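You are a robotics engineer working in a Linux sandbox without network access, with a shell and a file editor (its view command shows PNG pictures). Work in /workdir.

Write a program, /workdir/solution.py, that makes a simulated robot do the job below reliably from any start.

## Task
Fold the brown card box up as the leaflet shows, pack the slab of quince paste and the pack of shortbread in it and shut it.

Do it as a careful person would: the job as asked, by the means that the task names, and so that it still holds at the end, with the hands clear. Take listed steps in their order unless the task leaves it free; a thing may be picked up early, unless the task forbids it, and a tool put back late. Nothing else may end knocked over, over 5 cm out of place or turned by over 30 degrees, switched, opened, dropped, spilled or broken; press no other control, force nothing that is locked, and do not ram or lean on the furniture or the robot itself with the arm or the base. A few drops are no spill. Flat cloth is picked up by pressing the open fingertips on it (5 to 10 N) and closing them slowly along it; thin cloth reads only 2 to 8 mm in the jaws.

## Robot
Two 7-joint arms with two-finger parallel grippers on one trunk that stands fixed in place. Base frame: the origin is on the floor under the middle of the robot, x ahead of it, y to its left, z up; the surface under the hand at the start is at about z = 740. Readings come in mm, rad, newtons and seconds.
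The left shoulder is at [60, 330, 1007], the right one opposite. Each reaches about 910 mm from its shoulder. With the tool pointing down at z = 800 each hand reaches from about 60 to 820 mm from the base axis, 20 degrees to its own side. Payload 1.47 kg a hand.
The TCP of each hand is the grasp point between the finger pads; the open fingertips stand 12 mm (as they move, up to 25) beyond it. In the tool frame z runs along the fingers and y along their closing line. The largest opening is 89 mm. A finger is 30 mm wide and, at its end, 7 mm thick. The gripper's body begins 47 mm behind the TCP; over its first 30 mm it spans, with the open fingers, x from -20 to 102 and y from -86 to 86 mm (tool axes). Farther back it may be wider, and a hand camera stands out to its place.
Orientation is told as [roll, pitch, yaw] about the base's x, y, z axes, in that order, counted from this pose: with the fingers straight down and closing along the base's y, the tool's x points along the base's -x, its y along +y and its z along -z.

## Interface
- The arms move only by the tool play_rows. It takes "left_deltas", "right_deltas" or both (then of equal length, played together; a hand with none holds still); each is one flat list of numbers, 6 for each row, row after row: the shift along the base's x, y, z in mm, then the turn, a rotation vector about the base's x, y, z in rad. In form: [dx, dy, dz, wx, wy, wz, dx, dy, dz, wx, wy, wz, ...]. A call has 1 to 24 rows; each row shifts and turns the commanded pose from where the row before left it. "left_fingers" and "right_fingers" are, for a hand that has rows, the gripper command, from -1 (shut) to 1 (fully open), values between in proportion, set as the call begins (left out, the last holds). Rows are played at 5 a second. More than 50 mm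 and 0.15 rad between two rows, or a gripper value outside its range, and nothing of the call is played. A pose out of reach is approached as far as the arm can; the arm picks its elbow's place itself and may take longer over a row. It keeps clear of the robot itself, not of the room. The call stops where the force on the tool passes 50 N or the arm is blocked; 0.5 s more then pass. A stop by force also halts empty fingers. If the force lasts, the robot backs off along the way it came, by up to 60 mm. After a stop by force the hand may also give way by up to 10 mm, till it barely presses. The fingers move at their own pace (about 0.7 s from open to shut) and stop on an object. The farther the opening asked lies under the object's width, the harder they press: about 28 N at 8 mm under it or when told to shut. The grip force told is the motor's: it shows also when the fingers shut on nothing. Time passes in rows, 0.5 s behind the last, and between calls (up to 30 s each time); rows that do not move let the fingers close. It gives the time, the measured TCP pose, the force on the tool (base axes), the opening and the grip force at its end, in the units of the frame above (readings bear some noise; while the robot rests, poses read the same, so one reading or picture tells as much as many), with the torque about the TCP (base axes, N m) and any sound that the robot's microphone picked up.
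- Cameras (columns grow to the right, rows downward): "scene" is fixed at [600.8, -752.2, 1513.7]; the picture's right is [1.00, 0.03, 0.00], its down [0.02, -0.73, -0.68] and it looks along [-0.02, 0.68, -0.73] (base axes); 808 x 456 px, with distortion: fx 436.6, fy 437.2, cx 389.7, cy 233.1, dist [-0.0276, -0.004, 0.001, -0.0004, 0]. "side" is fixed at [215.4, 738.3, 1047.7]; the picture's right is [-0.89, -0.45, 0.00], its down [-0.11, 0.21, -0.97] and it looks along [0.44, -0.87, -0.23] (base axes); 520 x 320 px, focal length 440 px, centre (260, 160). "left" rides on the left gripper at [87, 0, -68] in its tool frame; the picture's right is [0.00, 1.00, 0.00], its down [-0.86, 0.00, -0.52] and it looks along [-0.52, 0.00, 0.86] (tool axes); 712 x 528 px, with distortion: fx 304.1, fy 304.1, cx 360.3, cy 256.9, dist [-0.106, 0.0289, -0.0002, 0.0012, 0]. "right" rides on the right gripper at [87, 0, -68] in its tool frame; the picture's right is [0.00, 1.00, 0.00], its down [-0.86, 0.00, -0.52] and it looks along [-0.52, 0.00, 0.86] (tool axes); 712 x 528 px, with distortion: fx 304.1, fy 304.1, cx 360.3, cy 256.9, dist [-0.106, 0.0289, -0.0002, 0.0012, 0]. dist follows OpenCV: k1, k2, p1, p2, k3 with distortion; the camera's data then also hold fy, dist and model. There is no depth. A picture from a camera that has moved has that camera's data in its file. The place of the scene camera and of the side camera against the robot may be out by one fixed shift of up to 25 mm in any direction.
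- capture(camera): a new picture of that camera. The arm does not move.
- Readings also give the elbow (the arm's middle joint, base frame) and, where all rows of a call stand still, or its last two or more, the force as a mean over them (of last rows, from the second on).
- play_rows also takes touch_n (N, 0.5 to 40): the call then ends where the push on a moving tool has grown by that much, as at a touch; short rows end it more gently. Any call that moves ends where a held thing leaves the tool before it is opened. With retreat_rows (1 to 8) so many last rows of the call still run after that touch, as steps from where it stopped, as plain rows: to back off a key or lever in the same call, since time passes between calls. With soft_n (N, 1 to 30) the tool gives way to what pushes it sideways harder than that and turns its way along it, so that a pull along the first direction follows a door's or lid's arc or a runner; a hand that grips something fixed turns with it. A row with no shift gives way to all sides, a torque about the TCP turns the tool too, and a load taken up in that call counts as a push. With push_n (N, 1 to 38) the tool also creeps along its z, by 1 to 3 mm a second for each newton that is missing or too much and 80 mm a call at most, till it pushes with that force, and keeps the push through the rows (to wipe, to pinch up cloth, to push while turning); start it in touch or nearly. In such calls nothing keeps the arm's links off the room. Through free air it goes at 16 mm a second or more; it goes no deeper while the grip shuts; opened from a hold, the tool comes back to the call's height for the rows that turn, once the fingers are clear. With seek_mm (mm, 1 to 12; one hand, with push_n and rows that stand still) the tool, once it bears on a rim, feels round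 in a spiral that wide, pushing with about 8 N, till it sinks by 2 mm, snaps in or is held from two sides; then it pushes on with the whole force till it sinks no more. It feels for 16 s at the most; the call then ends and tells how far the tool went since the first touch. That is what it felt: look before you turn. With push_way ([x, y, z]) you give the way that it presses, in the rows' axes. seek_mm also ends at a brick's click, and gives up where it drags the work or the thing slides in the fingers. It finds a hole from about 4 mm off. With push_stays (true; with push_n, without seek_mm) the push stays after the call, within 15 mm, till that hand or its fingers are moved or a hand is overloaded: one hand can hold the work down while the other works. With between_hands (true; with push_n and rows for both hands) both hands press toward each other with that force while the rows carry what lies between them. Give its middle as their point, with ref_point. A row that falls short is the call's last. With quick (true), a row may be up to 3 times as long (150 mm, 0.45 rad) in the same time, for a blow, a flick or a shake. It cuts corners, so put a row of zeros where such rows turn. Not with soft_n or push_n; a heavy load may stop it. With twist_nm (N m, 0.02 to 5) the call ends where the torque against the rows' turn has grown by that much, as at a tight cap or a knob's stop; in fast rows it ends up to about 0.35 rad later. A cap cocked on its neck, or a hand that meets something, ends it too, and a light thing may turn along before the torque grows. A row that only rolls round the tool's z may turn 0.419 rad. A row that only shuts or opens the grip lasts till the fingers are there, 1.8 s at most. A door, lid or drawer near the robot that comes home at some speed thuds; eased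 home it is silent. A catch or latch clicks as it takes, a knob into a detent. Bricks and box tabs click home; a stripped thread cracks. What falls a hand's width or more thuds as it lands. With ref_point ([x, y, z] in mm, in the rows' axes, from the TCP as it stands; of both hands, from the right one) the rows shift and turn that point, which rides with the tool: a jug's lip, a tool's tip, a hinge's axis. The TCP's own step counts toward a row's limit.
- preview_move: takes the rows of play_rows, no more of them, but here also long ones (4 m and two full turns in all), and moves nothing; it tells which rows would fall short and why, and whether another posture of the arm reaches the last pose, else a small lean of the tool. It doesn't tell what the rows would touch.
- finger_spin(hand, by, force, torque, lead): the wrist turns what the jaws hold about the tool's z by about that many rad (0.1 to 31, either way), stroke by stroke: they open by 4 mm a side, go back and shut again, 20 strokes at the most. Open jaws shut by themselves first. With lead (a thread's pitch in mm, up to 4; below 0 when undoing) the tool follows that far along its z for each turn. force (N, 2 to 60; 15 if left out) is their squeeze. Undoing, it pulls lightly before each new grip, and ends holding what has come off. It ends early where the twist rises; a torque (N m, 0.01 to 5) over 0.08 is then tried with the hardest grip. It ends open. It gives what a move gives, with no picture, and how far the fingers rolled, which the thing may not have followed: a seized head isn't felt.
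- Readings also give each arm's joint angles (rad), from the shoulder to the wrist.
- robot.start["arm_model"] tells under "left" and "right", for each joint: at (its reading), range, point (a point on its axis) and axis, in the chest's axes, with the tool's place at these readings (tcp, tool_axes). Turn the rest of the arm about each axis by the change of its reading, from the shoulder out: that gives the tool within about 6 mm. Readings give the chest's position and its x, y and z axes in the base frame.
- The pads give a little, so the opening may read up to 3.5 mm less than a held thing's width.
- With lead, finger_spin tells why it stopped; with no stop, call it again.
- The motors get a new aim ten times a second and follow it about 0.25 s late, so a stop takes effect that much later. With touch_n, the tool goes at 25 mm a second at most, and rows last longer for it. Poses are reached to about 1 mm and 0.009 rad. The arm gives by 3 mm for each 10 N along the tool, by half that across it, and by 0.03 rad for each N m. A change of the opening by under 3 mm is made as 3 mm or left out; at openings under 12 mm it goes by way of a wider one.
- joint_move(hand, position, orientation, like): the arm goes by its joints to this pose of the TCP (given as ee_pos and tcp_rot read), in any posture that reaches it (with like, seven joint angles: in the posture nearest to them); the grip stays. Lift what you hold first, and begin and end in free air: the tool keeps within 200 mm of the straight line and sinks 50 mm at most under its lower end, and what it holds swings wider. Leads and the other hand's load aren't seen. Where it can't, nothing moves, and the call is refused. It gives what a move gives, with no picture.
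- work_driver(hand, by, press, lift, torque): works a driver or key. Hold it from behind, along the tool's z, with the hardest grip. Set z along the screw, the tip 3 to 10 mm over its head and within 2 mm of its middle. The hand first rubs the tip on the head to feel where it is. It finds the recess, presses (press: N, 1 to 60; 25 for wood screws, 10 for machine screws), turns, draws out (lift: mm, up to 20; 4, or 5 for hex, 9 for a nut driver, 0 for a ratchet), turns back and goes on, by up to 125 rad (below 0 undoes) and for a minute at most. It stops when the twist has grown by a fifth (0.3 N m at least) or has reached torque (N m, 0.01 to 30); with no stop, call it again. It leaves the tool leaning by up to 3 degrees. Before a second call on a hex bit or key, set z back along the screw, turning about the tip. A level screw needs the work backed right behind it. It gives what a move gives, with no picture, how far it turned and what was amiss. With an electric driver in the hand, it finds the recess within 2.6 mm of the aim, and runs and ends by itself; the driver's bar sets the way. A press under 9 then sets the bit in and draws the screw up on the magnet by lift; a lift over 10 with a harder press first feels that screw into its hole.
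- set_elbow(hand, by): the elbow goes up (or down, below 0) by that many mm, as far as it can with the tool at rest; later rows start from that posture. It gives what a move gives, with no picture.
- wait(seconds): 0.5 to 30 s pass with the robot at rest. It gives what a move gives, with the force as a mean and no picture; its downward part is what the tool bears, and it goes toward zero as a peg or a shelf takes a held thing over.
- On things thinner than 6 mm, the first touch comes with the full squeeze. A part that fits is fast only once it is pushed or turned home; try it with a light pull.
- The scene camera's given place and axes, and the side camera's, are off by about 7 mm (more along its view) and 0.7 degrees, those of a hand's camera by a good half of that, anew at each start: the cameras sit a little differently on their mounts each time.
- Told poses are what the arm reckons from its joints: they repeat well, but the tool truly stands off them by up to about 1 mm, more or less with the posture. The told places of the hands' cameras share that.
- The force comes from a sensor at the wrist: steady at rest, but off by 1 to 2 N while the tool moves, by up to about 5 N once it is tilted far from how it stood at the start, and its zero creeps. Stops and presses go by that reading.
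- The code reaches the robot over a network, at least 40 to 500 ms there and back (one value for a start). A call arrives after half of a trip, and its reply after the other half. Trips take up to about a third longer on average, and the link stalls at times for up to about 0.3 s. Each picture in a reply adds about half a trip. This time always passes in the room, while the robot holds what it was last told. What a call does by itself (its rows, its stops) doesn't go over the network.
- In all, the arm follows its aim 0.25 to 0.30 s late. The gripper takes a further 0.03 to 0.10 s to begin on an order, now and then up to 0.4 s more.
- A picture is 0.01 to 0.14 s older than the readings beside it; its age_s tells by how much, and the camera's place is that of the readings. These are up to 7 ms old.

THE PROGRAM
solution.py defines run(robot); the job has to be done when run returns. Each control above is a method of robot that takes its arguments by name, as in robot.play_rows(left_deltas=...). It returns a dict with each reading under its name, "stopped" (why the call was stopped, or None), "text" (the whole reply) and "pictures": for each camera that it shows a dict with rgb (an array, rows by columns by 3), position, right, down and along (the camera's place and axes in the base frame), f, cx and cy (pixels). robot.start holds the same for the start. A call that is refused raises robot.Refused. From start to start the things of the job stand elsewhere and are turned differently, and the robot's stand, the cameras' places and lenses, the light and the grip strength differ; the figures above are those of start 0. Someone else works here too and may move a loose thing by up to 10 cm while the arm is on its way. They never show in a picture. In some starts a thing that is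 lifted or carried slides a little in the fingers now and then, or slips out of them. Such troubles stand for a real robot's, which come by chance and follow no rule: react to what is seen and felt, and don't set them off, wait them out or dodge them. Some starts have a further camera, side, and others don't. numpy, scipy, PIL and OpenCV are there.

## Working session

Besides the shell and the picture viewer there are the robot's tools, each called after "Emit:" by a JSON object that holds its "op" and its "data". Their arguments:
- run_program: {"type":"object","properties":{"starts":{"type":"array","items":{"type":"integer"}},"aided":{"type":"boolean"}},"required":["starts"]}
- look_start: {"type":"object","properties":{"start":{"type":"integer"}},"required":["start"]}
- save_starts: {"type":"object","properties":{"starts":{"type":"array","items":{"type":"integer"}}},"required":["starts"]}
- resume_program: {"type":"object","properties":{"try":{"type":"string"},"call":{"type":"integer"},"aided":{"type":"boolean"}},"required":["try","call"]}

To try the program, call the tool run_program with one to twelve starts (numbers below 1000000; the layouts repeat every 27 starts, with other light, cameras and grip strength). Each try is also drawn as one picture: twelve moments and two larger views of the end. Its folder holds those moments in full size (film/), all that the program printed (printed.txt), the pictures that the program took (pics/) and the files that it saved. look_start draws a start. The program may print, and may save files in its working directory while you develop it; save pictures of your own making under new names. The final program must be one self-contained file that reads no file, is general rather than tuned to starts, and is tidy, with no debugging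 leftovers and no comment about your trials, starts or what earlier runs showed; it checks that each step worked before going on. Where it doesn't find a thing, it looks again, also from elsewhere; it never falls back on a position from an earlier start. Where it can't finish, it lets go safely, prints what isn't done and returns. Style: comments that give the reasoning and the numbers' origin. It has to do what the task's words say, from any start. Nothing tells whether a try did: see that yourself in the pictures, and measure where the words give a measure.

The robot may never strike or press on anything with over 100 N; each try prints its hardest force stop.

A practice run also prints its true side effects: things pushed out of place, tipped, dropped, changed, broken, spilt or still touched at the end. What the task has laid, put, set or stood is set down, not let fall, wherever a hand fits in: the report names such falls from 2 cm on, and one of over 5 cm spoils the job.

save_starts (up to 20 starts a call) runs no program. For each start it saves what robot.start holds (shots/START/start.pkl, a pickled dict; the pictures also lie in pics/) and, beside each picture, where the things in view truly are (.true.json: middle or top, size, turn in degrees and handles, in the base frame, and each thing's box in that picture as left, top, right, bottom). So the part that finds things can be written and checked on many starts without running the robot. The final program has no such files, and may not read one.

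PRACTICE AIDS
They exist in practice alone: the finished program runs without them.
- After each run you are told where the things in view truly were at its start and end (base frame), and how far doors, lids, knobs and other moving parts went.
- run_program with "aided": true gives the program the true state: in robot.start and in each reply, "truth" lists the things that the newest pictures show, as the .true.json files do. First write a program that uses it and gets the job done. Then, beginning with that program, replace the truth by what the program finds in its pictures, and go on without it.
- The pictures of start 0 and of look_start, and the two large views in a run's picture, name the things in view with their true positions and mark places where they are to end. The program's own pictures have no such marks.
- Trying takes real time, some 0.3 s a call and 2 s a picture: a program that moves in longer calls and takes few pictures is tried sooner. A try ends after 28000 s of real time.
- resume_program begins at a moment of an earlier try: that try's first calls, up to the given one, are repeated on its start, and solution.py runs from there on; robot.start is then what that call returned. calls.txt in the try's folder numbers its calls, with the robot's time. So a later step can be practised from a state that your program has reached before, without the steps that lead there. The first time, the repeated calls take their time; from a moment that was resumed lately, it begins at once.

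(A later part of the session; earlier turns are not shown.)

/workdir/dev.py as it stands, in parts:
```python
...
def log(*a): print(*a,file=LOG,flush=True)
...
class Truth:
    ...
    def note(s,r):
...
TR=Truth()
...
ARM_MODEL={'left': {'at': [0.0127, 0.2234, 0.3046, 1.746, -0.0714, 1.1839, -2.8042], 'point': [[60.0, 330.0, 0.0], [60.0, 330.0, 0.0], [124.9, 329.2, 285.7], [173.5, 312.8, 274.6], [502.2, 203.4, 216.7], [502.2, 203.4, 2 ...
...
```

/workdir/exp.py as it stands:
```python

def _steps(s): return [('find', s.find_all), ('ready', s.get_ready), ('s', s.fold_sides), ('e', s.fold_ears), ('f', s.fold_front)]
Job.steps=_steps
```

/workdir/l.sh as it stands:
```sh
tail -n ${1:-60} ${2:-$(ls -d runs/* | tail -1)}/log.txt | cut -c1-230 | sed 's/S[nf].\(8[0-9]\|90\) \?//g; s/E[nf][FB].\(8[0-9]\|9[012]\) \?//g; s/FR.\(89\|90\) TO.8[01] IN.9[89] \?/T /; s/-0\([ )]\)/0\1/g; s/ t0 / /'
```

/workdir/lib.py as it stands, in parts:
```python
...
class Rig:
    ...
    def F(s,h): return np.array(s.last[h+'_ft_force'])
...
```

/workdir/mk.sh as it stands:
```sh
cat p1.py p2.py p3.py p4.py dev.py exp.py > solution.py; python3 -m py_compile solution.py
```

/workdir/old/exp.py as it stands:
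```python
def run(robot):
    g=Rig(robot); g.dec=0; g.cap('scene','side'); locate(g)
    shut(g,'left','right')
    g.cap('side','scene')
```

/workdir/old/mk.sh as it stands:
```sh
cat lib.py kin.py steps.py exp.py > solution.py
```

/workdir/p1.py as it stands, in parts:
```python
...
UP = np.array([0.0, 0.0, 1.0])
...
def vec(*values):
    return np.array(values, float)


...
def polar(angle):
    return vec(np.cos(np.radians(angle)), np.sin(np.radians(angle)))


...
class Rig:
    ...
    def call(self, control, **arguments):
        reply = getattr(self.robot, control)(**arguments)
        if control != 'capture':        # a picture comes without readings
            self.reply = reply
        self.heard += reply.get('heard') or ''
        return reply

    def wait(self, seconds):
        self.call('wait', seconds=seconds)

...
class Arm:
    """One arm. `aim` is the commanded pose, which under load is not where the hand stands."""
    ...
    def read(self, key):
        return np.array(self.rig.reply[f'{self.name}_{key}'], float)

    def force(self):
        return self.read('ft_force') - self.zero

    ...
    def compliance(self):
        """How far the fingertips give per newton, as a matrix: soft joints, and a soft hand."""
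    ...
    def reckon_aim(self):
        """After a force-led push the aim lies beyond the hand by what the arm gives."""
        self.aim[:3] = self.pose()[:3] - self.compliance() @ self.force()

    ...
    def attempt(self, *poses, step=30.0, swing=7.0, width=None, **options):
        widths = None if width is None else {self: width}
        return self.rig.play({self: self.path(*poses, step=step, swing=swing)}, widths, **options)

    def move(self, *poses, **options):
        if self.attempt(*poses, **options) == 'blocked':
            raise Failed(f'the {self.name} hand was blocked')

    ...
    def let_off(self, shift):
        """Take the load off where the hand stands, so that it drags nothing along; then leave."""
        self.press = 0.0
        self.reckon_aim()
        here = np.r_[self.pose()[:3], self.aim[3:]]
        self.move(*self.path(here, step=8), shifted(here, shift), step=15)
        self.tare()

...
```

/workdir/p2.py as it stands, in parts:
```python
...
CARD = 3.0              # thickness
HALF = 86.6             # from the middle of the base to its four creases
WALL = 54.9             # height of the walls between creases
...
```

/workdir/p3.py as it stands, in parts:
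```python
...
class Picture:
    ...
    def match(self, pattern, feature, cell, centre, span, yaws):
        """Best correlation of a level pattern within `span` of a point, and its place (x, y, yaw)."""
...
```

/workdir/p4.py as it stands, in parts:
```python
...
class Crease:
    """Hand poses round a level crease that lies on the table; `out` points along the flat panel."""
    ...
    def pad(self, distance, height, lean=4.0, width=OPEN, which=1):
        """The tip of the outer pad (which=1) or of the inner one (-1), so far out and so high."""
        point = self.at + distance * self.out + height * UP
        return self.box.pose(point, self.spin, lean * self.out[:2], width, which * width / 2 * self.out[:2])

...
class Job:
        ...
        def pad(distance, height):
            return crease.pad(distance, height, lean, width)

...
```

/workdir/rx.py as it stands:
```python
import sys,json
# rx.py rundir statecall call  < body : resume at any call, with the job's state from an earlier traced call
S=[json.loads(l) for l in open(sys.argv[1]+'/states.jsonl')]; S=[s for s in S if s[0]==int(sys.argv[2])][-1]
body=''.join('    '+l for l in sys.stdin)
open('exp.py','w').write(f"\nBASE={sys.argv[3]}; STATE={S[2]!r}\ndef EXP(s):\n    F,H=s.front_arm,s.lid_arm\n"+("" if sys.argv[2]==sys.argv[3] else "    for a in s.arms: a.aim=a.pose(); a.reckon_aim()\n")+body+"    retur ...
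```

View /workdir/runs/078_start134/film.png

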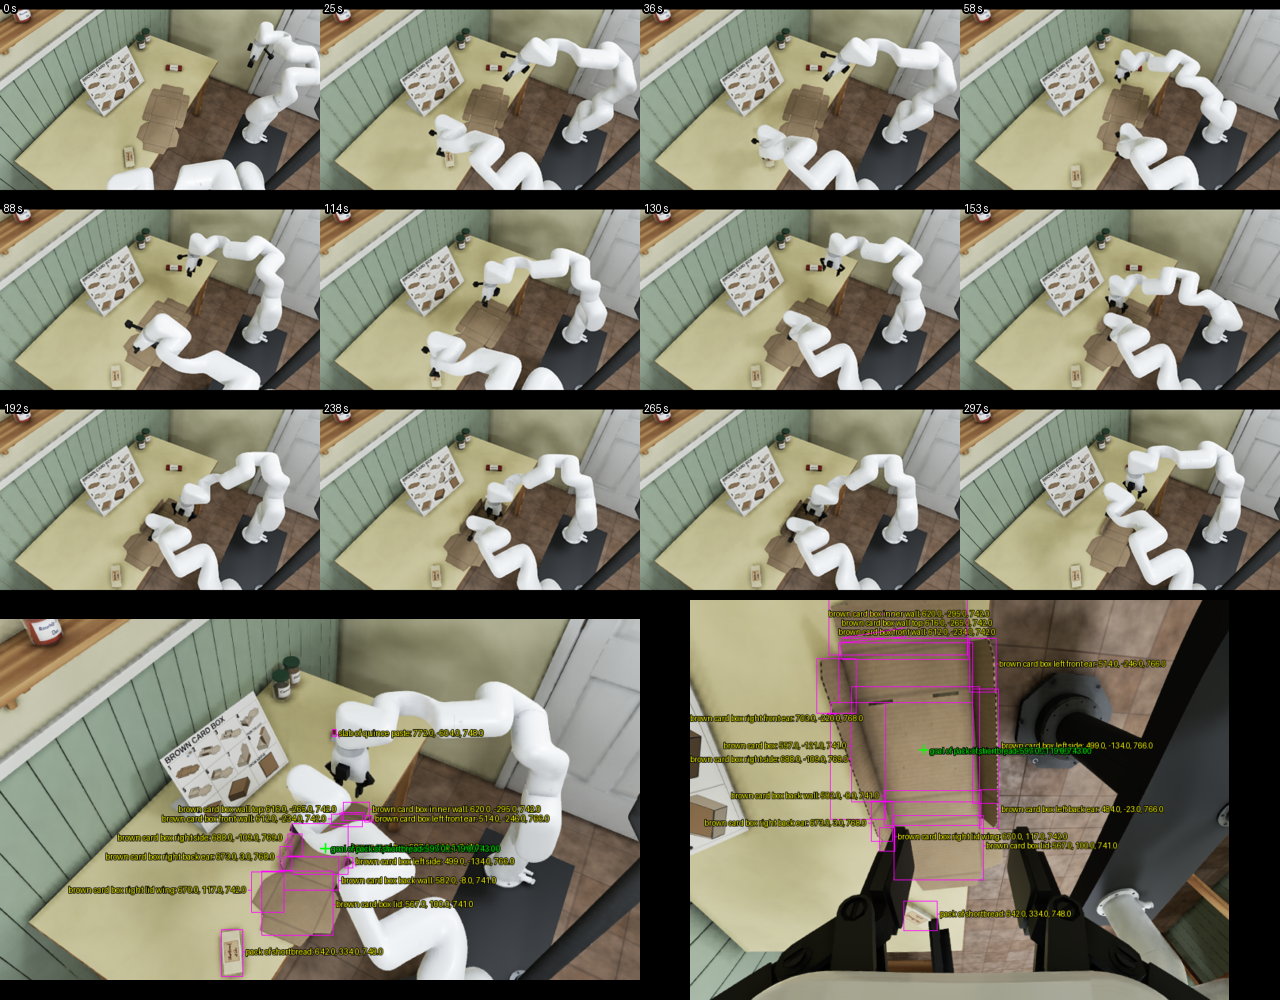

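Emit:
{"op": "run_program", "data": {"starts": [134,137], "aided": true}}

```text
start 134: the program ran to its end; ended at 396 s after 154 calls; force stops 0; side effects: none; picture: runs/079_start134/film.png
truly, at the start (base frame, mm): brown card box middle [636.0, -243.0, 741.0], turned 16.0 degrees; slab of quince paste middle [772.0, -604.0, 748.0], turned 26.0 degrees; brown card box inside top [635.0, -242.0, 743.0], turned 16.0 degrees; pack of shortbread middle [644.0, 198.0, 748.0], turned -50.0 degrees
truly, at the end (base frame, mm): brown card box middle [607.0, -130.0, 741.0], turned 10.0 degrees; slab of quince paste middle [772.0, -604.0, 748.0], turned 26.0 degrees; brown card box inside top [607.0, -128.0, 743.0], turned 10.0 degrees; pack of shortbread middle [642.0, 334.0, 748.0], turned -50.0 degrees; brown card box left side middle [514.0, -147.0, 768.0], turned to 72.7 degrees (shut 90.0, open 0.0); brown card box right side middle [697.0, -113.0, 769.0], turned to 79.9 degrees (shut 90.0, open 0.0); brown card box right back ear middle [677.0, -2.0, 768.0], turned to -1.1 degrees (shut 90.0, open 0.0); brown card box left front ear middle [534.0, -257.0, 768.0], turned to 0.0 degrees (shut 90.0, open 0.0); brown card box left back ear middle [494.0, -36.0, 768.0], turned to 0.5 degrees (shut 90.0, open 0.0); brown card box back wall middle [587.0, -17.0, 742.0], turned to 0.0 degrees (shut 90.0, open 0.0); brown card box right front ear middle [718.0, -224.0, 768.0], turned to -1.1 degrees (shut 90.0, open 0.0); brown card box front wall middle [628.0, -242.0, 742.0], turned to 0.0 degrees (shut 90.0, open 0.0); brown card box lid middle [567.0, 90.0, 742.0], turned to -0.0 degrees (shut 90.0, open 0.0); brown card box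 wall top middle [633.0, -272.0, 742.0], turned to -0.1 degrees (shut 90.0, open 0.0); brown card box right lid wing middle [668.0, 112.0, 742.0], turned to 0.0 degrees (shut 90.0, open 0.0); brown card box inner wall middle [639.0, -302.0, 742.0], turned to -0.0 degrees (shut 90.0, open 0.0)
truly, parts that move: brown card box lid flap turns from 90 (shut) to 0 (open) degrees: 0 at the start, 0 to 0 on the way, 0 at the end; brown card box left side turns from 90 (shut) to 0 (open) degrees: -0 at the start, -0.7 to 123.8 on the way, 72.7 at the end; brown card box left front ear turns from 90 (shut) to 0 (open) degrees: -0 at the start, -0 to -0 on the way, 0 at the end; brown card box left back ear turns from 90 (shut) to 0 (open) degrees: 0 at the start, -1.5 to 0.5 on the way, 0.5 at the end; brown card box back wall turns from 90 (shut) to 0 (open) degrees: -0 at the start, -0 to 0.7 on the way, 0 at the end; brown card box front wall turns from 90 (shut) to 0 (open) degrees: -0 at the start, -0 to 0.7 on the way, 0 at the end; brown card box left lid wing turns from 90 (shut) to 0 (open) degrees: 0 at the start, 0 to 0 on the way, -0 at the end; brown card box wall top turns from 90 (shut) to 0 (open) degrees: -0 at the start, -0.1 to -0 on the way, -0.1 at the end
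FAILED a panel would not stay folded

start 137: the program ran to its end; ended at 576 s after 230 calls; force stops 0; side effects: none; picture: runs/079_start137/film.png
truly, at the start (base frame, mm): brown card box middle [645.0, 9.0, 741.0], turned 34.0 degrees; slab of quince paste middle [696.0, -336.0, 748.0], turned -7.0 degrees; brown card box inside top [644.0, 10.0, 743.0], turned 34.0 degrees; pack of shortbread middle [682.0, 365.0, 748.0], turned 0.0 degrees; brown card box left lid wing middle [433.0, 140.0, 741.0], turned to 0.0 degrees (shut 90.0, open 0.0); brown card box lid flap middle [464.0, 281.0, 741.0], turned to -0.0 degrees (shut 90.0, open 0.0); brown card box lid middle [521.0, 195.0, 741.0], turned to 0.0 degrees (shut 90.0, open 0.0); brown card box left side middle [550.0, -55.0, 741.0], turned to -0.0 degrees (shut 90.0, open 0.0); brown card box left front ear middle [613.0, -148.0, 741.0], turned to -0.0 degrees (shut 90.0, open 0.0); brown card box left back ear middle [488.0, 39.0, 741.0], turned to 0.0 degrees (shut 90.0, open 0.0); brown card box right lid wing middle [606.0, 255.0, 741.0], turned to 0.0 degrees (shut 90.0, open 0.0); brown card box back wall middle [582.0, 104.0, 741.0], turned to -0.0 degrees (shut 90.0, open 0.0); brown card box right back ear middle [678.0, 166.0, 741.0], turned to 0.0 degrees (shut 90.0, open 0.0); brown card box front wall middle [708.0, -86.0, 741.0], turned to -0.0 degrees (shut 90.0, open 0.0); brown card box wall top middle [726.0, -112.0, 741.0], turned to -0.0 degrees (shut 90.0, open 0.0); brown card box inner wall middle [742.0, -137.0, 741.0], turned to -0.0 degrees (shut 90.0, open 0.0)
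truly, at the end (base frame, mm): brown card box middle [503.0, -116.0, 741.0], turned -1.0 degrees; slab of quince paste middle [724.0, -377.0, 748.0], turned -7.0 degrees; brown card box inside top [503.0, -115.0, 743.0], turned -1.0 degrees; pack of shortbread middle [682.0, 365.0, 748.0], turned 0.0 degrees; brown card box right back ear middle [562.0, -32.0, 770.0], turned to 86.7 degrees (shut 90.0, open 0.0); brown card box left back ear middle [447.0, -30.0, 770.0], turned to 86.2 degrees (shut 90.0, open 0.0); brown card box right side middle [590.0, -118.0, 769.0], turned to 88.7 degrees (shut 90.0, open 0.0); brown card box wall top middle [502.0, -200.0, 797.0], turned to 80.9 degrees (shut 90.0, open 0.0); brown card box left side middle [416.0, -115.0, 769.0], turned to 88.7 degrees (shut 90.0, open 0.0); brown card box inner wall middle [502.0, -196.0, 770.0], turned to 98.3 degrees (shut 90.0, open 0.0); brown card box back wall middle [505.0, -2.0, 742.0], turned to 0.1 degrees (shut 90.0, open 0.0); brown card box front wall middle [502.0, -203.0, 769.0], turned to 89.6 degrees (shut 90.0, open 0.0); brown card box right front ear middle [560.0, -201.0, 770.0], turned to 89.6 degrees (shut 90.0, open 0.0); brown card box left front ear middle [444.0, -199.0, 770.0], turned to 89.6 degrees (shut 90.0, open 0.0); brown card box lid middle [507.0, 107.0, 742.0], turned to -0.1 degrees (shut 90.0, open 0.0); brown card box right lid wing middle [610.0, 109.0, 742.0], turned to 0.1 degrees (shut 90.0, open 0.0)
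truly, parts that move: brown card box left lid wing turns from 90 (shut) to 0 (open) degrees: 0 at the start, 0 to 0.2 on the way, 0.2 at the end; brown card box lid flap turns from 90 (shut) to 0 (open) degrees: -0 at the start, -0.1 to 0.2 on the way, 0.2 at the end; brown card box lid turns from 90 (shut) to 0 (open) degrees: 0 at the start, -0.4 to 3.7 on the way, -0.1 at the end; brown card box left side turns from 90 (shut) to 0 (open) degrees: -0 at the start, -0 to 134.6 on the way, 88.7 at the end; brown card box left front ear turns from 90 (shut) to 0 (open) degrees: -0 at the start, -0.7 to 147.4 on the way, 89.6 at the end; brown card box left back ear turns from 90 (shut) to 0 (open) degrees: 0 at the start, -0.7 to 153.2 on the way, 86.2 at the end; brown card box right lid wing turns from 90 (shut) to 0 (open) degrees: 0 at the start, 0 to 0.2 on the way, 0.1 at the end; brown card box back wall turns from 90 (shut) to 0 (open) degrees: -0 at the start, -4.8 to 2.1 on the way, 0.1 at the end
```

```bash
cd /workdir; sh l.sh 400 runs/079_start134 | sed -n '/== calibrate/,$p' | cut -c1-150; sed -n 288,345p p4.py
```

```text
== calibrate 41 104s
42 park:1003 Hf(-1 -1 0) F(-20 -310 200) f(0 0 0) w43  
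43 calibrate:990 H(0 90 150) f(-1 0 0) w89  
45 calibrate:990 H(-10 150 200) f(0 0 0) w89  
47 calibrate:990 H(-1 150 120) f(0 0 0) w89  
49 park:1003 H(-20 451 200) f(0 0 0) w89  
50 calibrate:990 F(0 -21 119) f(0 0 0) w89  
52 calibrate:990 F(-10 -30 200) f(0 0 0) w89  
54 calibrate:990 F(1 -30 129) f(0 0 1) w89  
   fit True 653 734 moved 2.6 -1.2 -0.0 err 0.3 0.1 0.0 1.8 -1.6 -5.6 0.0 0.0 0.0 -0.1 0.4 -2.6 0.3 0.4 -0.0 
== fold_sides 55 146s
56 park:1003 F(-20 -310 200) f(0 0 0) w89  
57 hold:1016 H(0 45 100) f(0 0 -2) w30  
   fit True 79 93 moved -0.4 0.8 -0.1 err -0.1 0.9 -0.1 
59 hold:1026 H(0 45 17) f(0 0 0) w30  
60 hold:1027 H(0 45 9) f(0 0 1) w30 TOUCH | 589 -122 0 
61 hold:1029 H(-1 45 8) f(-2 0 37) w33  
62 prise:1051 Hf(-3 0 38) F(103 -45 80) f(0 0 0) w89  
63 brace:1038 H(-1 45 8) f(-7 1 39) w32  
   fit True 112 149 moved 1.7 -1.1 0.1 err 1.0 -0.0 0.1 
65 meet_edge:1044 Hf(-7 1 39) F(103 -45 -5) f(0 0 0) w89  
66 meet_edge:1045 Hf(-7 0 39) F(103 -45 -9) f(0 0 1) w89 TOUCH | 590 -122 0 
67 meet_edge:1046 Hf(-7 0 39) F(98 -45 -9) f(0 0 1) w89  
68 prise:1056 Hf(-7 1 39) F(95 -44 -10) f(12 0 2) w89  
69 prise:1058 Hf(-8 1 40) F(79 -46 26) f(10 -1 3) w89  | 588 -122 -1 Sf=41
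70 prise:1060 Hf(-8 1 40) F(99 -45 26) f(0 0 0) w89  | 588 -122 -1 Sf=16
71 brace:1038 H(-4 46 8) f(-2 0 39) w34  
   fit True 45 131 moved -1.0 -0.1 -0.7 err 1.1 0.0 0.0 
73 fold_up:1090 Hf(-3 0 39) F(125 -45 42) f(0 0 0) w35 J[0.4 1.2 -0.5 0.6 0.5 1.6 1.7] right hand out of reach, approached as far as the arm can: row 
74 fold_up:1091 Hf(-2 -1 38) F(126 -46 32) f(0 0 0) w35 J[0.3 1.3 -0.4 0.4 0.4 1.6 1.7] right hand out of reach, approached as far as the arm can: row
75 fold_up:1093 Hf(-2 -1 39) F(72 -45 47) f(4 -1 -1) w36  | 588 -122 -1 
76 fold_up:1099 Hf(-2 0 39) F(39 -44 32) f(2 0 3) w35  | 588 -122 -1 Sf=134
77 fold_up:1100 Hf(-2 0 39) F(38 -44 31) f(1 -1 5) w35  | 588 -122 -1 Sf=135
78 fold_up:1101 Hf(-2 0 39) Ff(1 0 4)  | 588 -122 -1 Sf=136
79 fold_up:1103 Hf(-2 0 39) F(89 -46 41) f(-1 0 0) w35  | 588 -122 -1 
80 fold_up:1105 Hf(-3 0 39) F(89 -45 110) f(0 0 0) w35  
   fold .0 0.28
82 prise:1051 Hf(-2 0 39) F(-103 -45 80) f(0 0 0) w89  
83 brace:1038 H(-4 46 9) f(-1 1 4) w30 STOP stopped in row 4 (left hand): the arm was blocked; the comma 
84 brace:1038 H(-2 46 10) f(1 0 2) w30 LEFT 
85 brace:1038 H(-6 44 7) f(-7 7 27) w32  | 588 -123 -1 
86 brace:1038 H(-7 44 7) f(-2 5 38) w34  | 589 -123 -1 
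   fit True 42 90 moved -0.1 -0.2 -0.3 err 0.7 0.7 -0.1 
88 meet_edge:1044 Hf(-3 5 39) F(-103 -45 -5) f(0 0 0) w89  
89 meet_edge:1045 Hf(-2 5 38) F(-102 -45 -12) f(0 0 0) w89  
90 meet_edge:1046 Hf(-2 5 38) F(-97 -45 -12) f(-4 0 0) w89  
91 prise:1056 Hf(1 3 36) F(-94 -46 -12) f(-13 -2 0) w89  | 591 -123 0 
92 prise:1058 Hf(2 3 37) F(-76 -47 27) f(-11 -5 5) w89  | 593 -124 0 Sn=45 
93 prise:1060 Hf(2 3 37) F(-96 -47 27) f(0 0 0) w89  | 593 -124 0 Sn=18 
94 brace:1038 H(-4 44 7) f(1 0 38) w34  
   fit False 11 31 moved 0.0 0.0 0.0 err -3.5 1.8 -1.1 
96 fold_up:1090 Hf(1 0 38) F(-135 -45 33) f(0 0 0) w34  
97 fold_up:1091 Hf(1 0 38) F(-132 -45 6) f(0 0 1) w34  | 593 -124 0 Sn=14 
98 fold_up:1093 Hf(1 0 38) F(-74 -44 46) f(-4 2 0) w35  | 593 -124 0 
99 fold_up:1099 Hf(8 -1 36) F(-44 -43 37) f(-19 -4 21) w39  | 593 -124 0 Sn=117 
100 fold_up:1100 Hf(16 -3 37) F(-38 -43 34) f(-24 -2 32) w40  | 594 -123 1 Sn=123 
101 fold_up:1101 Hf(16 -3 37) Ff(-22 -3 31)  | 594 -122 1 Sn=124 
102 fold_up:1103 Hf(11 -1 39) F(-87 -47 41) f(0 0 0) w34  | 594 -122 1 Sn=73 
103 fold_up:1105 Hf(10 -1 39) F(-88 -46 110) f(0 0 0) w34  
   fold Sn None 0.16
105 prise:1051 Hf(10 -1 40) F(-103 -45 81) f(0 0 0) w89  | 593 -122 2 Sn=73 
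106 brace:1038 H(4 45 7) f(-1 1 5) w31 STOP stopped in row 4 (left hand): the arm was blocked; the comma 
107 brace:1038 H(10 43 3) f(3 2 27) w36  
108 brace:1038 H(15 40 3) f(-3 2 9) w33 STOP stopped in row 4 (left hand): the arm was blocked; the comma | 595 -124 2 Sn=73 
   fit True 40 86 moved 5.3 0.1 2.2 err -0.1 1.7 -0.5 
110 meet_edge:1044 Hf(-2 2 9) F(-103 -46 -5) f(1 0 0) w89  
111 meet_edge:1045 Hf(-2 2 9) F(-103 -45 -12) f(0 1 0) w89  
112 meet_edge:1046 Hf(-2 2 9) F(-95 -45 -12) f(1 0 0) w89  
113 prise:1056 Hf(-2 1 9) F(-69 -46 0) f(0 0 0) w89  
114 prise:1058 Hf(2 0 9) F(3 -48 36) f(-3 0 0) w89  | 612 -126 9 Sn=119 
115 prise:1060 Hf(1 0 10) F(-19 -48 35) f(-1 0 0) w89  | 612 -126 9 Sn=95 
116 brace:1038 H(21 36 1) f(1 0 29) w38  
   fit False 0 75 moved 0.0 0.0 0.0 err -17.1 4.5 -7.8 
118 fold_up:1090 Hf(5 -6 25) F(-134 -45 33) f(1 1 0) w34  | 608 -122 9 Sn=61 
119 fold_up:1091 Hf(5 -6 25) F(-131 -44 6) f(1 0 0) w34  | 607 -122 9 Sn=61 
120 fold_up:1093 Hf(4 -5 25) F(-70 -45 49) f(0 1 2) w34  | 607 -122 9 Sn=108 
121 fold_up:1099 Hf(4 -5 25) F(-38 -45 29) f(-1 1 2) w35  | 607 -121 9 Sn=118 
122 fold_up:1100 Hf(4 -5 25) F(-38 -45 29) f(-2 1 4) w35  
123 fold_up:1101 Hf(4 -5 26) Ff(-2 1 4)  | 607 -121 10 Sn=118 
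124 fold_up:1103 Hf(4 -5 26) F(-89 -44 43) f(1 1 0) w34  | 607 -121 10 Sn=73 
125 fold_up:1105 Hf(3 -5 26) F(-88 -44 110) f(1 0 0) w34  
   fold Sn None 0.09
127 prise:1051 Hf(3 -4 26) F(-103 -44 81) f(1 1 0) w89  | 607 -121 9 Sn=73 
128 brace:1038 H(18 33 -17) f(2 3 38) w64  | 607 -121 10 Sn=73 
129 brace:1038 H(18 33 -17) f(7 0 38) w64  
   fit False 21 84 moved 0.0 0.0 0.0 err -12.4 -0.9 -8.5 
131 meet_edge:1044 Hf(7 0 39) F(-103 -45 -5) f(0 0 0) w89  
132 meet_edge:1045 Hf(7 0 39) F(-104 -45 -12) f(0 0 1) w89  
133 meet_edge:1046 Hf(7 0 39) F(-95 -46 -12) f(0 0 0) w89  
134 prise:1056 Hf(6 0 39) F(-68 -46 1) f(0 0 1) w89  
135 prise:1058 Hf(7 0 38) F(-2 -46 32) f(-12 -1 0) w89  | 607 -121 10 Sn=119 
136 prise:1060 Hf(7 0 38) F(-23 -46 31) f(-1 -1 0) w89  | 608 -121 10 Sn=94 
137 brace:1038 H(18 33 -18) f(3 0 38) w64  | 608 -121 10 Sn=93 
   fit False 0 64 moved 0.0 0.0 0.0 err -13.1 -1.3 -9.0 
139 fold_up:1090 Hf(2 1 40) F(-135 -45 34) f(1 1 0) w35  | 608 -121 10 Sn=60 
140 fold_up:1091 Hf(2 0 39) F(-133 -44 7) f(1 1 0) w35  
141 fold_up:1093 Hf(2 0 39) F(-69 -45 50) f(0 1 3) w35  | 607 -121 10 Sn=106 
142 fold_up:1099 Hf(2 0 40) F(-38 -45 30) f(-2 1 2) w36  | 607 -121 10 Sn=116 
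143 fold_up:1100 Hf(2 1 39) F(-37 -45 29) f(-2 1 2) w36  | 607 -121 10 Sn=118 
144 fold_up:1101 Hf(2 0 39) Ff(-1 1 3)  | 608 -121 10 Sn=119 
145 fold_up:1103 Hf(2 0 39) F(-89 -45 42) f(1 0 0) w35  | 608 -121 10 Sn=73 
146 fold_up:1105 Hf(2 0 39) F(-89 -44 110) f(1 0 0) w35  
   fold Sn None 0.09
FAILED a panel would not stay folded
148 Hf(2 0 39) F(-88 -44 110) f(1 1 0) w35  
149 Hf(2 0 39) F(-89 -45 109) f(0 0 0) w45  | 607 -121 10 Sn=73 
150 Hf(2 0 39) F(-89 -44 261) f(1 0 0) w45  
151 H(23 31 -5) f(-5 4 14) w50  | 614 -127 10 Sn=73 
152 H(25 32 4) f(3 -2 -8) w32 TOUCH | 617 -131 10 Sn=73 
153 H(26 31 6) f(5 -5 -12) w74  | 608 -130 10 Sn=73 
154 H(24 31 254) f(4 -4 -14) w74  | 607 -130 10 Sn=73 
        self.brace(holder, -7 * out)
        for _ in range(4):
            self.look(arm)
            self.meet_edge(arm, crease, length)
            arm.load(force * out, rows=5)
            arc = [length * (polar(a) - (1, 0)) @ vec(out, UP) for a in np.linspace(0, angle, 19)[1:]]
            arm.push(-out, force, [shifted(arm.aim, shift) for shift in arc])
            lifted = arm.force() @ out > 3
            arm.let_off(20 * out + (0 if lifted else 15) * UP)
            if lifted:
                self.brace(holder, -2 * out)
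                return
            arm.move(crease.pad(length + 7, 90))
        raise Failed('a panel slipped off the pad each time')

    def scoop(self, arm, crease, length, width):
        """Slide a leaning finger along the table and in under the edge of a panel that has been prised."""
        arm.move(crease.pad(length + 12, 60, 35, width), step=12, width=width)
        arm.move(crease.pad(length + 12, 12, 35, width), step=12)
        arm.move(crease.pad(length + 10, 5.5, 35, width), crease.pad(length - 9, 5.5, 35, width), step=4)

    def fold_up(self, arm, holder, name, crease, length, radius, force, over, least):
        """Fold a flat panel up, and on to `over` degrees, till it stays at `least` or more by itself."""
        width, lean = 35.0, 12.0

        def pad(distance, height):
            return crease.pad(distance, height, lean, width)

        def on_panel(angle):
            return crease.on_panel(angle, radius, lean * np.clip((over - angle) / (over - 90), 0, 1), width)

        stands = None
        for _ in range(3):
            if stands is None:
                if self.box.folds[name] < 10:
                    self.prise(arm, holder, crease, length, force, 40)
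                self.box.folds[name] = 19.0
                self.look(arm)
                arm.move(pad(length + 10, 45), pad(length + 10, 30), step=10, width=width)
                arm.move(pad(length + 8, 3), step=10)
                # The edge now stands clear of the table and rides up the pad, till the tip is behind the panel.
                arm.move(*[crease.on_panel(a, length - 2, lean, width, drop=9) for a in range(14, 47, 4)],
                         pad(0.43 * length, 0.58 * length), pad(0.25 * length, radius - 2), on_panel(90), step=7)
            else:
                astride = length * polar(stands)[0] + 10
                arm.move(pad(astride, length + 20), pad(astride, radius), on_panel(90), step=7)
                over += 4
            arm.move(*[on_panel(a) for a in np.linspace(90, over, 9)], step=7)
            arm.move(*[shifted(arm.aim, (on_panel(over) - arm.pose())[:3])] * 2)   # make up what the arm gives
            self.rig.wait(DWELL)
            arm.reckon_aim()
            arm.move(*[crease.on_panel(a, radius, 0, width) for a in np.linspace(over, 85, 7)],
                     crease.pad(20, radius, 0, width), step=8)
            arm.move(crease.pad(20, 110, 0, width), step=15)
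            self.box.folds[name] = KEEPS * over
            stands = self.check_fold(arm, name, np.arange(40, 116, 0.75))
            if stands is None:
                self.box.folds[name] = 0.0
```

```bash
cd /workdir && cat > t24.py <<'P'
import sys,json,re
exec(open('p1.py').read()); exec([l for l in open('dev.py') if l.startswith('ARM_MODEL')][0])
class R: pass
def lead(name,J,aim,F):
    a=Arm.__new__(Arm); a.name=name; a.model=ARM_MODEL[name]; a.rig=R(); a.rig.reply={name+'_joint angles':J}; a.aim=vec(*aim); return a.compliance()@F
for run in sys.argv[1:]:
    JL={j[0]:j for j in map(json.loads,open(run+'/joints.jsonl'))}; o=[]
    S=json.loads(open(run+'/states.jsonl').readlines()[-1])[2]; m=S['mirror']
    for l in open(run+'/log.txt'):
        g=re.match(r'(\d+) (brace|hold):\d+ (?:.f\([^)]*\) )?([HF])\(([^)]*)\) f\(([^)]*)\)',l)
        if g and float(g[5].split()[2])>25 or g and 'STOP' in l:
            j=JL[int(g[1])]; k=0 if (g[3]=='H')==(m>0) else 1; F=vec(*map(float,g[5].split()))*(1,m,1)
            d=lead(('left','right')[k],j[2+k],j[4+k],F); o.append(f"{g[1]}{g[3]}:{np.linalg.norm(d):.0f}"+('STOP' if 'STOP' in l else ''))
    print(run,S['edge'],' '.join(o))
P
python3 t24.py runs/079_start134 runs/079_start137 runs/065_start76 runs/064_start65 runs/062_start96; grep -h "STOP" runs/06*/log.txt runs/07*/log.txt | cut -c1-150 | head -20; sh l.sh 400 runs/079_start137 | sed -n '/== crease_wall_top/,$p' | cut -c1-170
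```

```text
runs/079_start134 506.0 61H:34 63H:33 71H:36 83H:3STOP 85H:21 86H:34 94H:36 106H:4STOP 107H:27 108H:7STOP 116H:29 128H:38 129H:41 137H:39
runs/079_start137 398.0 89H:27 91H:28 99H:28 111H:31 119H:31 184H:25 186H:24 194H:23
runs/065_start76 454.0 61H:30 63H:30 71H:31 83H:34 84H:35 92H:33 109H:18 157H:25 159H:25 167H:25 211F:29 213F:30 221F:31 250F:29 252F:28 260F:29 272F:34 280F:32
runs/064_start65 454.0 51H:30 53H:30 61H:31 73H:34 74H:36 82H:34 149H:24 151H:25 159H:26 201F:30 203F:30 211F:31 212F:33 240F:30 242F:28 250F:30 262F:34 270F:32
runs/062_start96 458.0 47H:31 49H:29 57H:31 69H:33 70H:36 78H:34 79H:33 145H:24 147H:25 155H:24 196F:31 198F:32 206F:32 236F:30 238F:29 246F:31 258F:35 266F:32 267F:33
231 lift_lid:1183 H(-30 303 92) f(1 1 0) w3 Ff(-1 -2 4) STOP stopped in row 1 (right hand): the force on the tool passed  | 519 -124 0 t1 FR=90 TO=81 
391 survey:778 H(-16 373 427) f(1 1 -2) w64 J[0.1 -0.3 0.1 1.9 -0.1 1.2 0.2] F(1 290 132) f(-0 0 2) w70 J[0.5 0.9 0.6 1.0 -0.5 1.3 0.9] left hand out 
191 tuck_inner_wall:1132 F(1 -81 12) f(0 -0 0) w16 STOP stopped in row 4 (left hand): the force on the tool passed i | 562 -116 0 t0 FR=90 TO=70 IN=10
197 tuck_inner_wall:1153 F(4 -70 55) f(-4 -3 12) w44 Hf(-1 1 2) STOP stopped in row 19 (left hand): the force on the tool passed  | 461 113 2 t0 FR=73
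83 brace:1038 H(-4 46 9) f(-1 1 4) w30 STOP stopped in row 4 (left hand): the arm was blocked; the comma 
106 brace:1038 H(4 45 7) f(-1 1 5) w31 STOP stopped in row 4 (left hand): the arm was blocked; the comma 
108 brace:1038 H(15 40 3) f(-3 2 9) w33 STOP stopped in row 4 (left hand): the arm was blocked; the comma | 595 -124 2 t0 Sn=73 Sf=80
== crease_wall_top 200 507s
201 crease_wall_top:1173 Hf(1 2 28) F(0 -80 48) f(0 -1 1) w30  | 505 -115 0 FR=82 TO=17 Sf=79 
202 crease_wall_top:1174 Hf(1 2 28) F(-1 -87 48) f(0 -2 -1) w16  
203 crease_wall_top:1175 Hf(1 2 27) F(1 -142 9) f(-1 -1 4) w16  | 505 -115 0 TO=90 IN=11 Sf=79 
204 crease_wall_top:1176 Hf(1 2 27) Ff(0 -1 3)  | 504 -115 0 TO=92 IN=10 Sf=79 
205 crease_wall_top:1177 Hf(1 3 28) F(0 -136 35) f(0 0 -1) w16  | 504 -115 0 FR=26 TO=54 Sf=79 
206 crease_wall_top:1178 Hf(1 2 27) F(0 -137 35) f(0 0 0) w60  | 504 -115 0 FR=25 TO=53 Sf=79 
207 crease_wall_top:1179 Hf(1 2 27) F(0 -135 121) f(0 0 -1) w60  
   fold TO 41.1 24.00
== tuck_inner_wall 208 530s
209 tuck_inner_wall:1201 Hf(1 2 28) F(0 -179 110) f(0 0 0) w42  
210 tuck_inner_wall:1202 Hf(1 2 27) F(0 -155 54) f(0 -1 0) w42  | 504 -115 0 FR=30 TO=59 Sf=79 
211 tuck_inner_wall:1203 Hf(1 2 27) F(0 -75 65) f(-1 -2 3) w42  | 504 -115 0 FR=84 TO=61 EnF=93 Sf=79 EfF=94 
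212 tuck_inner_wall:1204 Hf(1 2 27) F(0 -68 53) f(-1 1 7) w43  | 504 -115 0 FR=91 TO=72 IN=10 EnF=108 EfF=108 
213 tuck_inner_wall:1205 Hf(1 2 27) F(0 -67 13) f(1 -1 4) w42  | 504 -115 0 FR=90 TO=98 IN=42 
214 tuck_inner_wall:1205 Hf(1 2 27) F(-1 -67 5) f(0 1 2) w43  | 504 -115 0 FR=90 TO=98 IN=44 
215 tuck_inner_wall:1209 Hf(-1 3 29) F(-1 -73 5) f(3 2 -5) w31  | 504 -116 0 FR=89 TO=96 IN=60 
216 tuck_inner_wall:1209 Hf(0 2 28) F(-2 -78 7) f(-2 0 -2) w23 LEFT | 504 -116 -1 FR=89 TO=72 IN=93 
217 tuck_inner_wall:1209 Hf(0 2 28) F(0 -78 10) f(0 -1 -1) w22 LEFT | 504 -116 -1 FR=89 TO=78 IN=86 
218 tuck_inner_wall:1209 Hf(0 2 28) F(0 -78 10) f(1 -1 -2) w22  
219 tuck_inner_wall:1209 Hf(0 2 28) F(0 -80 10) f(2 1 0) w18  | 503 -116 -1 FR=89 TO=78 IN=91 
220 tuck_inner_wall:1209 Hf(0 2 28) F(0 -83 11) f(2 2 -1) w13  | 503 -116 -1 FR=90 TO=70 IN=106 
221 tuck_inner_wall:1209 Hf(0 1 27) F(0 -85 11) f(-3 -3 0) w9  | 503 -117 -1 FR=90 TO=72 IN=108 
222 tuck_inner_wall:1211 Hf(0 1 26) F(0 -85 11) f(1 -2 26) w9  | 503 -117 -1 FR=90 TO=73 IN=107 
223 tuck_inner_wall:1212 Hf(0 1 27) F(0 -84 11) f(0 0 0) w30  | 503 -117 -1 FR=90 TO=76 IN=103 
224 tuck_inner_wall:1213 Hf(0 1 26) F(-5 -84 91) f(0 0 0) w30  | 503 -117 -1 FR=90 TO=77 IN=102 
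   fit False 32 108 moved 0.0 0.0 0.0 err 2.3 0.6 0.1 
== press_tabs_home 225 565s
226 press_tabs_home:1220 Hf(0 1 27) F(-2 -82 66) f(0 0 -1) w0  
227 press_tabs_home:1222 Hf(0 1 27) F(-2 -81 58) f(-1 0 0) w0 heard: click, click TOUCH | 503 -117 -1 T 
228 press_tabs_home:1226 Hf(0 1 27) F(-1 -81 118) f(0 0 1) w0  
229 park:1003 Hf(0 1 27) F(-20 -310 200) f(1 0 -1) w0  
230 fold_front:1247 H(-1 25 119) f(0 0 0) w0  | 503 -116 -1 T 
DONE | 503 -116 -1 T [([724.0, -377.0, 748.0], -7.0), ([682.0, 365.0, 748.0], 0.0)]
```

```bash
cd /workdir && python3 rx.py runs/079_start137 208 183 <<'P'
TR.note(s.rig.robot.start); log('start',s.rig.robot.start['text'][:600].replace('\n',' ; '))
F.zero[:]=0; F.reckon_aim()
crease=Crease(s.box,(0,-HALF),(0,-1),0); width=42.0
def behind(front, top, lean, gap=0.0):
    slope = front + top
    distance, height = WALL * polar(front) + 36 * polar(slope) + (CARD / 2 + gap) * polar(slope - 90)
    return crease.pad(distance, height + CARD / 2, lean, width, -1)
s.box.place[2]=F.aim[3]; d=F.aim-behind(90,90,20); s.box.place[:2]+=d[:2]; log('box',s.box.place,d)
s.rig.call('capture',camera='right'); s.rig.call('capture',camera='scene')
path=F.path(*[crease.pad(2, height, lean, width) for height, lean in ((44, 8), (36, 0), (6, 0))],step=2, swing=2.3)
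for k in range(0,len(path),3):
    F.move(*path[k:k+3])
    if np.linalg.norm(F.force())>25: break
for c in ('right','left','scene'): s.rig.call('capture',camera=c)
log({k:(v.get('now'),v['centre']) for k,v in TR.T.items()})
P
sh mk.sh
```

```text
(no output)
```

Emit:
{"op": "resume_program", "data": {"try": "078_start137", "call": 183, "aided": true}}

```text
start 137: the program ran to its end; ended at 489 s after 14 calls; force stops 0; side effects: none; picture: runs/080_start137/film.png
truly, at the start (base frame, mm): brown card box middle [645.0, 9.0, 741.0], turned 34.0 degrees; slab of quince paste middle [696.0, -336.0, 748.0], turned -7.0 degrees; brown card box inside top [644.0, 10.0, 743.0], turned 34.0 degrees; pack of shortbread middle [682.0, 365.0, 748.0], turned 0.0 degrees; brown card box left lid wing middle [433.0, 140.0, 741.0], turned to 0.0 degrees (shut 90.0, open 0.0); brown card box lid flap middle [464.0, 281.0, 741.0], turned to -0.0 degrees (shut 90.0, open 0.0); brown card box lid middle [521.0, 195.0, 741.0], turned to 0.0 degrees (shut 90.0, open 0.0); brown card box left side middle [550.0, -55.0, 741.0], turned to -0.0 degrees (shut 90.0, open 0.0); brown card box left front ear middle [613.0, -148.0, 741.0], turned to -0.0 degrees (shut 90.0, open 0.0); brown card box left back ear middle [488.0, 39.0, 741.0], turned to 0.0 degrees (shut 90.0, open 0.0); brown card box right lid wing middle [606.0, 255.0, 741.0], turned to 0.0 degrees (shut 90.0, open 0.0); brown card box back wall middle [582.0, 104.0, 741.0], turned to -0.0 degrees (shut 90.0, open 0.0); brown card box right back ear middle [678.0, 166.0, 741.0], turned to 0.0 degrees (shut 90.0, open 0.0); brown card box front wall middle [708.0, -86.0, 741.0], turned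 to -0.0 degrees (shut 90.0, open 0.0); brown card box wall top middle [726.0, -112.0, 741.0], turned to -0.0 degrees (shut 90.0, open 0.0); brown card box inner wall middle [742.0, -137.0, 741.0], turned to -0.0 degrees (shut 90.0, open 0.0)
truly, at the end (base frame, mm): brown card box middle [508.0, -106.0, 741.0], turned 1.0 degrees; slab of quince paste middle [724.0, -377.0, 748.0], turned -7.0 degrees; brown card box inside top [508.0, -104.0, 743.0], turned 1.0 degrees; pack of shortbread middle [682.0, 365.0, 748.0], turned 0.0 degrees; brown card box inner wall middle [509.0, -217.0, 817.0], turned to 2.6 degrees (shut 90.0, open 0.0); brown card box wall top middle [509.0, -226.0, 788.0], turned to 54.3 degrees (shut 90.0, open 0.0); brown card box right front ear middle [571.0, -191.0, 773.0], turned to 85.0 degrees (shut 90.0, open 0.0); brown card box left front ear middle [445.0, -192.0, 774.0], turned to 85.4 degrees (shut 90.0, open 0.0); brown card box left back ear middle [444.0, -22.0, 774.0], turned to 88.7 degrees (shut 90.0, open 0.0); brown card box right back ear middle [569.0, -20.0, 773.0], turned to 87.6 degrees (shut 90.0, open 0.0); brown card box front wall middle [509.0, -210.0, 763.0], turned to 50.8 degrees (shut 90.0, open 0.0); brown card box right side middle [599.0, -105.0, 769.0], turned to 81.1 degrees (shut 90.0, open 0.0); brown card box left side middle [416.0, -107.0, 769.0], turned to 78.6 degrees (shut 90.0, open 0.0); brown card box back wall middle [507.0, 9.0, 742.0], turned to 0.0 degrees (shut 90.0, open 0.0); brown card box lid middle [505.0, 118.0, 742.0], turned to -0.0 degrees (shut 90.0, open 0.0); brown card box right lid wing middle [609.0, 122.0, 742.0], turned to 0.1 degrees (shut 90.0, open 0.0)
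truly, parts that move: brown card box left lid wing turns from 90 (shut) to 0 (open) degrees: 0 at the start, 0 to 0.3 on the way, 0.2 at the end; brown card box lid flap turns from 90 (shut) to 0 (open) degrees: -0 at the start, -0.1 to 0.2 on the way, 0.2 at the end; brown card box lid turns from 90 (shut) to 0 (open) degrees: 0 at the start, -0.4 to 1.3 on the way, -0 at the end; brown card box left side turns from 90 (shut) to 0 (open) degrees: -0 at the start, -0 to 132 on the way, 78.6 at the end; brown card box left front ear turns from 90 (shut) to 0 (open) degrees: -0 at the start, -0 to 143.2 on the way, 85.4 at the end; brown card box left back ear turns from 90 (shut) to 0 (open) degrees: 0 at the start, -0.4 to 150.5 on the way, 88.7 at the end; brown card box right lid wing turns from 90 (shut) to 0 (open) degrees: 0 at the start, 0 to 0.2 on the way, 0.1 at the end; brown card box back wall turns from 90 (shut) to 0 (open) degrees: -0 at the start, -1.7 to 2.1 on the way, 0 at the end
FAILED 'centre'
```

```bash
cd /workdir; cut -c1-700 runs/080_start137/log.txt; ls runs/080_start137/pics | tail; python3 - <<'P'
from PIL import Image
import glob
f=sorted(glob.glob('/workdir/runs/080_start137/pics/*.png'))
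a=[x for x in f if 'right' in x][-2:]+[x for x in f if 'left' in x][-1:]+[sorted(glob.glob('/workdir/runs/078_start137/pics/*right.png'))[-1]]
print(a)
m=Image.new('RGB',(1424,1056))
for i,x in enumerate(a): m.paste(Image.open(x),(712*(i%2),528*(i//2)))
m.save('/workdir/m.png')
P
```

```text
start time: 472.1 ; left_ee_pos: [507.5, -71.3, 771.8] ; left_tcp_rot: [0.028, -0.426, -1.569] ; left_ft_force: [1.0, 2.1, 26.6] ; left_still pressing with: 28 ; left_moment: [0.15, 0.0, -0.03] ; left_width: 0.0 ; left_finger_force: 21.9 ; left_joint angles: [0.527, 0.588, 0.171, 1.937, 0.602, 0.396, 1.703] ; left_elbow: [232.9, 219.2, 1222.1] ; right_ee_pos: [509.5, -184.0, 819.5] ; right_tcp_rot: [-0.355, -0.002, -3.142] ; right_ft_force: [-4.4, -1.5, 11.0] ; right_moment: [0.06, 0.02, 0.08] ; right_width: 44.1 ; right_finger_force: 3.6 ; right_joint angles: [0.52, 0.232, -0.321, 2.257, 0.677, 0.707, -0.323] ; right_elbow: [169.0,
box [ 5.08827975e+02 -1.05177893e+02 -4.38955777e-02] [ 3.22630092 10.77567561  0.78724739  0.          0.11677383 -0.34006371]
186 Hf(1 3 27) F(1 -69 56) f(-6 -3 15) w44  | 508 -106 1 t0 FR=92 TO=68 IN=13 Sn=84 EnF=112 EnB=89 Sf=84 EfF=108 EfB=88
187 Hf(1 3 27) F(1 -67 56) f(-8 -3 20) w45  | 508 -106 1 t0 FR=92 TO=70 IN=14 Sn=84 EnF=113 EnB=89 Sf=85 EfF=109 EfB=88
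188 Hf(2 2 27) F(2 -67 54) f(-12 -4 28) w46  | 508 -106 1 t0 FR=92 TO=72 IN=16 Sn=86 EnF=113 EnB=89 Sf=86 EfF=109 EfB=88
FAILED Traceback (most recent call last):
  File "solution.py", line 1650, in run
    for step in (EXP(job) if resumed else [x[1] for x in job.steps()]): step()
                 ~~~^^^^^
  File "solution.py", line 1674, in EXP
    log({k:(v.get('now'),v['centre']) for k,v in TR.T.items()})
                         ~^^^^^^^^^^
KeyError: 'centre'

192 Hf(1 2 28) F(2 -67 56) f(-2 0 5) w42  | 508 -106 1 t0 FR=91 TO=76 IN=10 Sn=86 EnF=112 EnB=89 Sf=86 EfF=109 EfB=88
193 Hf(1 2 28) F(1 -67 58) f(2 -1 -3) w57  | 508 -106 1 t0 FR=91 TO=76 IN=7 Sn=85 EnF=109 EnB=89 Sf=86 EfF=106 EfB=88
194 Hf(1 2 28) F(2 -68 259) f(1 0 -5) w56  | 508 -106 1 t0 FR=51 TO=54 IN=3 Sn=79 EnF=85 EnB=89 Sf=81 EfF=85 EfB=88
195 H(-1 23 9) f(0 1 1) w0 Ff(1 0 -5)  
196 H(-1 23 10) f(0 -2 1) w10 Ff(1 0 -5)  
197 H(-0 23 260) f(0 -1 -1) w10 Ff(1 -0 -5)  
221_right.json
221_right.png
222_scene.json
222_scene.png
226_right.json
226_right.png
227_left.json
227_left.png
228_scene.json
228_scene.png
['/workdir/runs/080_start137/pics/221_right.png', '/workdir/runs/080_start137/pics/226_right.png', '/workdir/runs/080_start137/pics/227_left.png', '/workdir/runs/078_start137/pics/215_right.png']
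```

View /workdir/m.png

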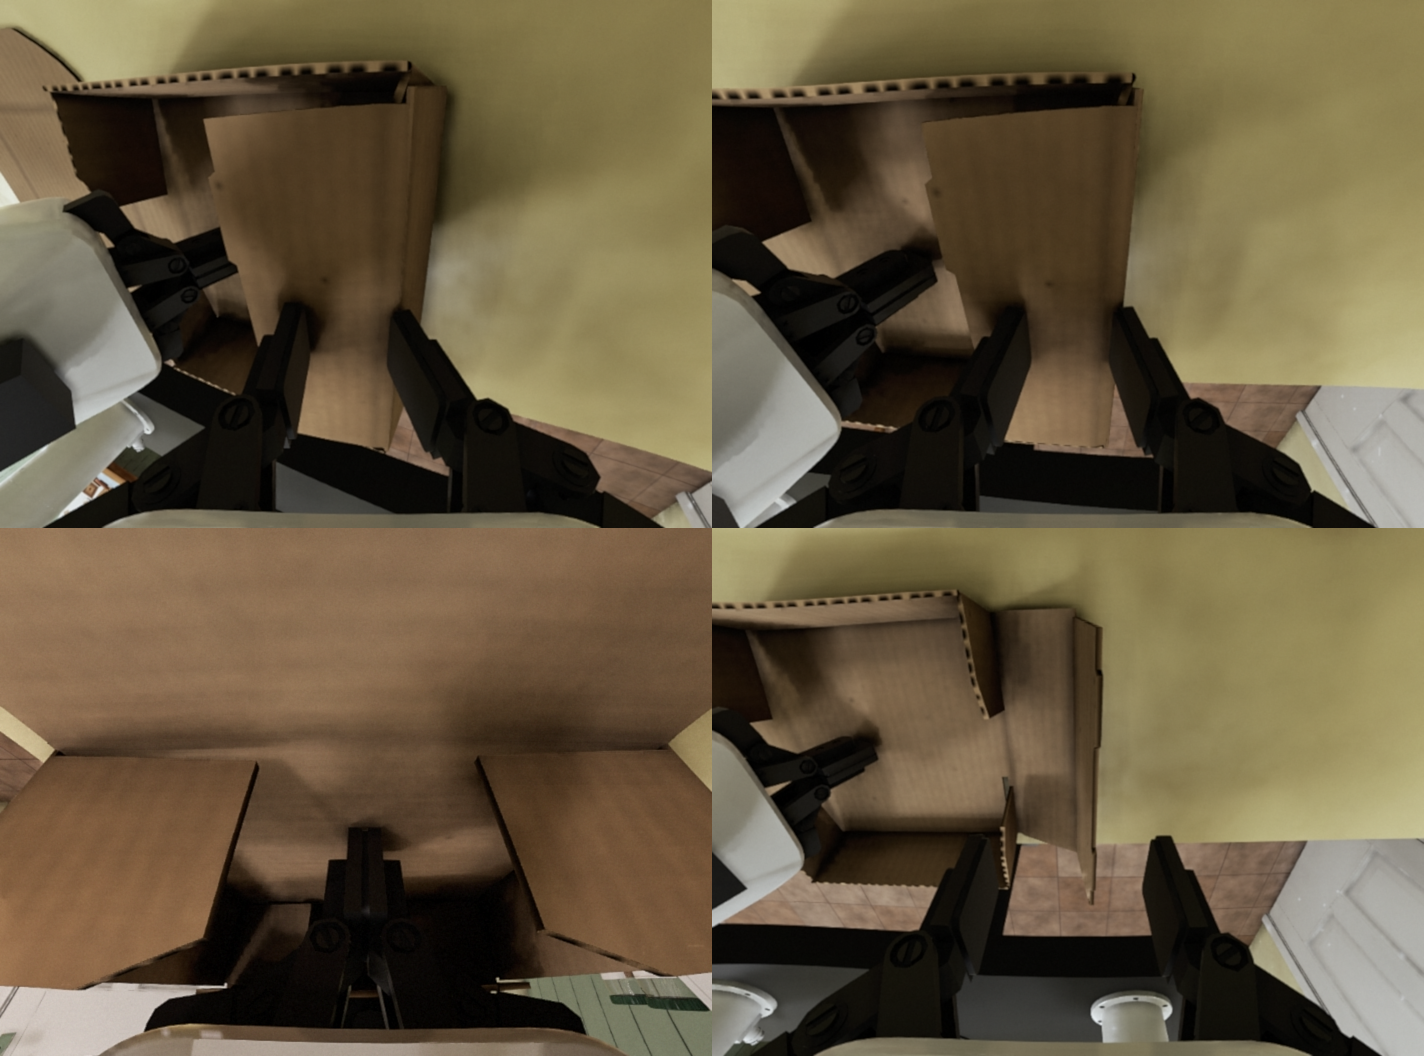

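```bash
cd /workdir; python3 rx.py runs/079_start137 208 183 <<'P'
F.zero[:]=0; F.reckon_aim()
crease=Crease(s.box,(0,-HALF),(0,-1),0); width=42.0
s.box.place=vec(508.83,-105.18,-0.04)
s.rig.call('capture',camera='right')
def down(k): return crease.pad(2, np.interp(k,(0,1,2),(43.5,44,36)), np.interp(k,(0,1,2),(20,8,0)), width)
for n in range(7):
    F.let_off(1*UP); F.zero[:]=0
    s.rig.wait(1)
    if not F.attempt(crease.pad(2,44,8,width),crease.pad(2,36,0,width),step=2,swing=2.3,touch_n=12.0): break
for c in ('right',): s.rig.call('capture',camera=c)
P
sh mk.sh
```

```text
(no output)
```

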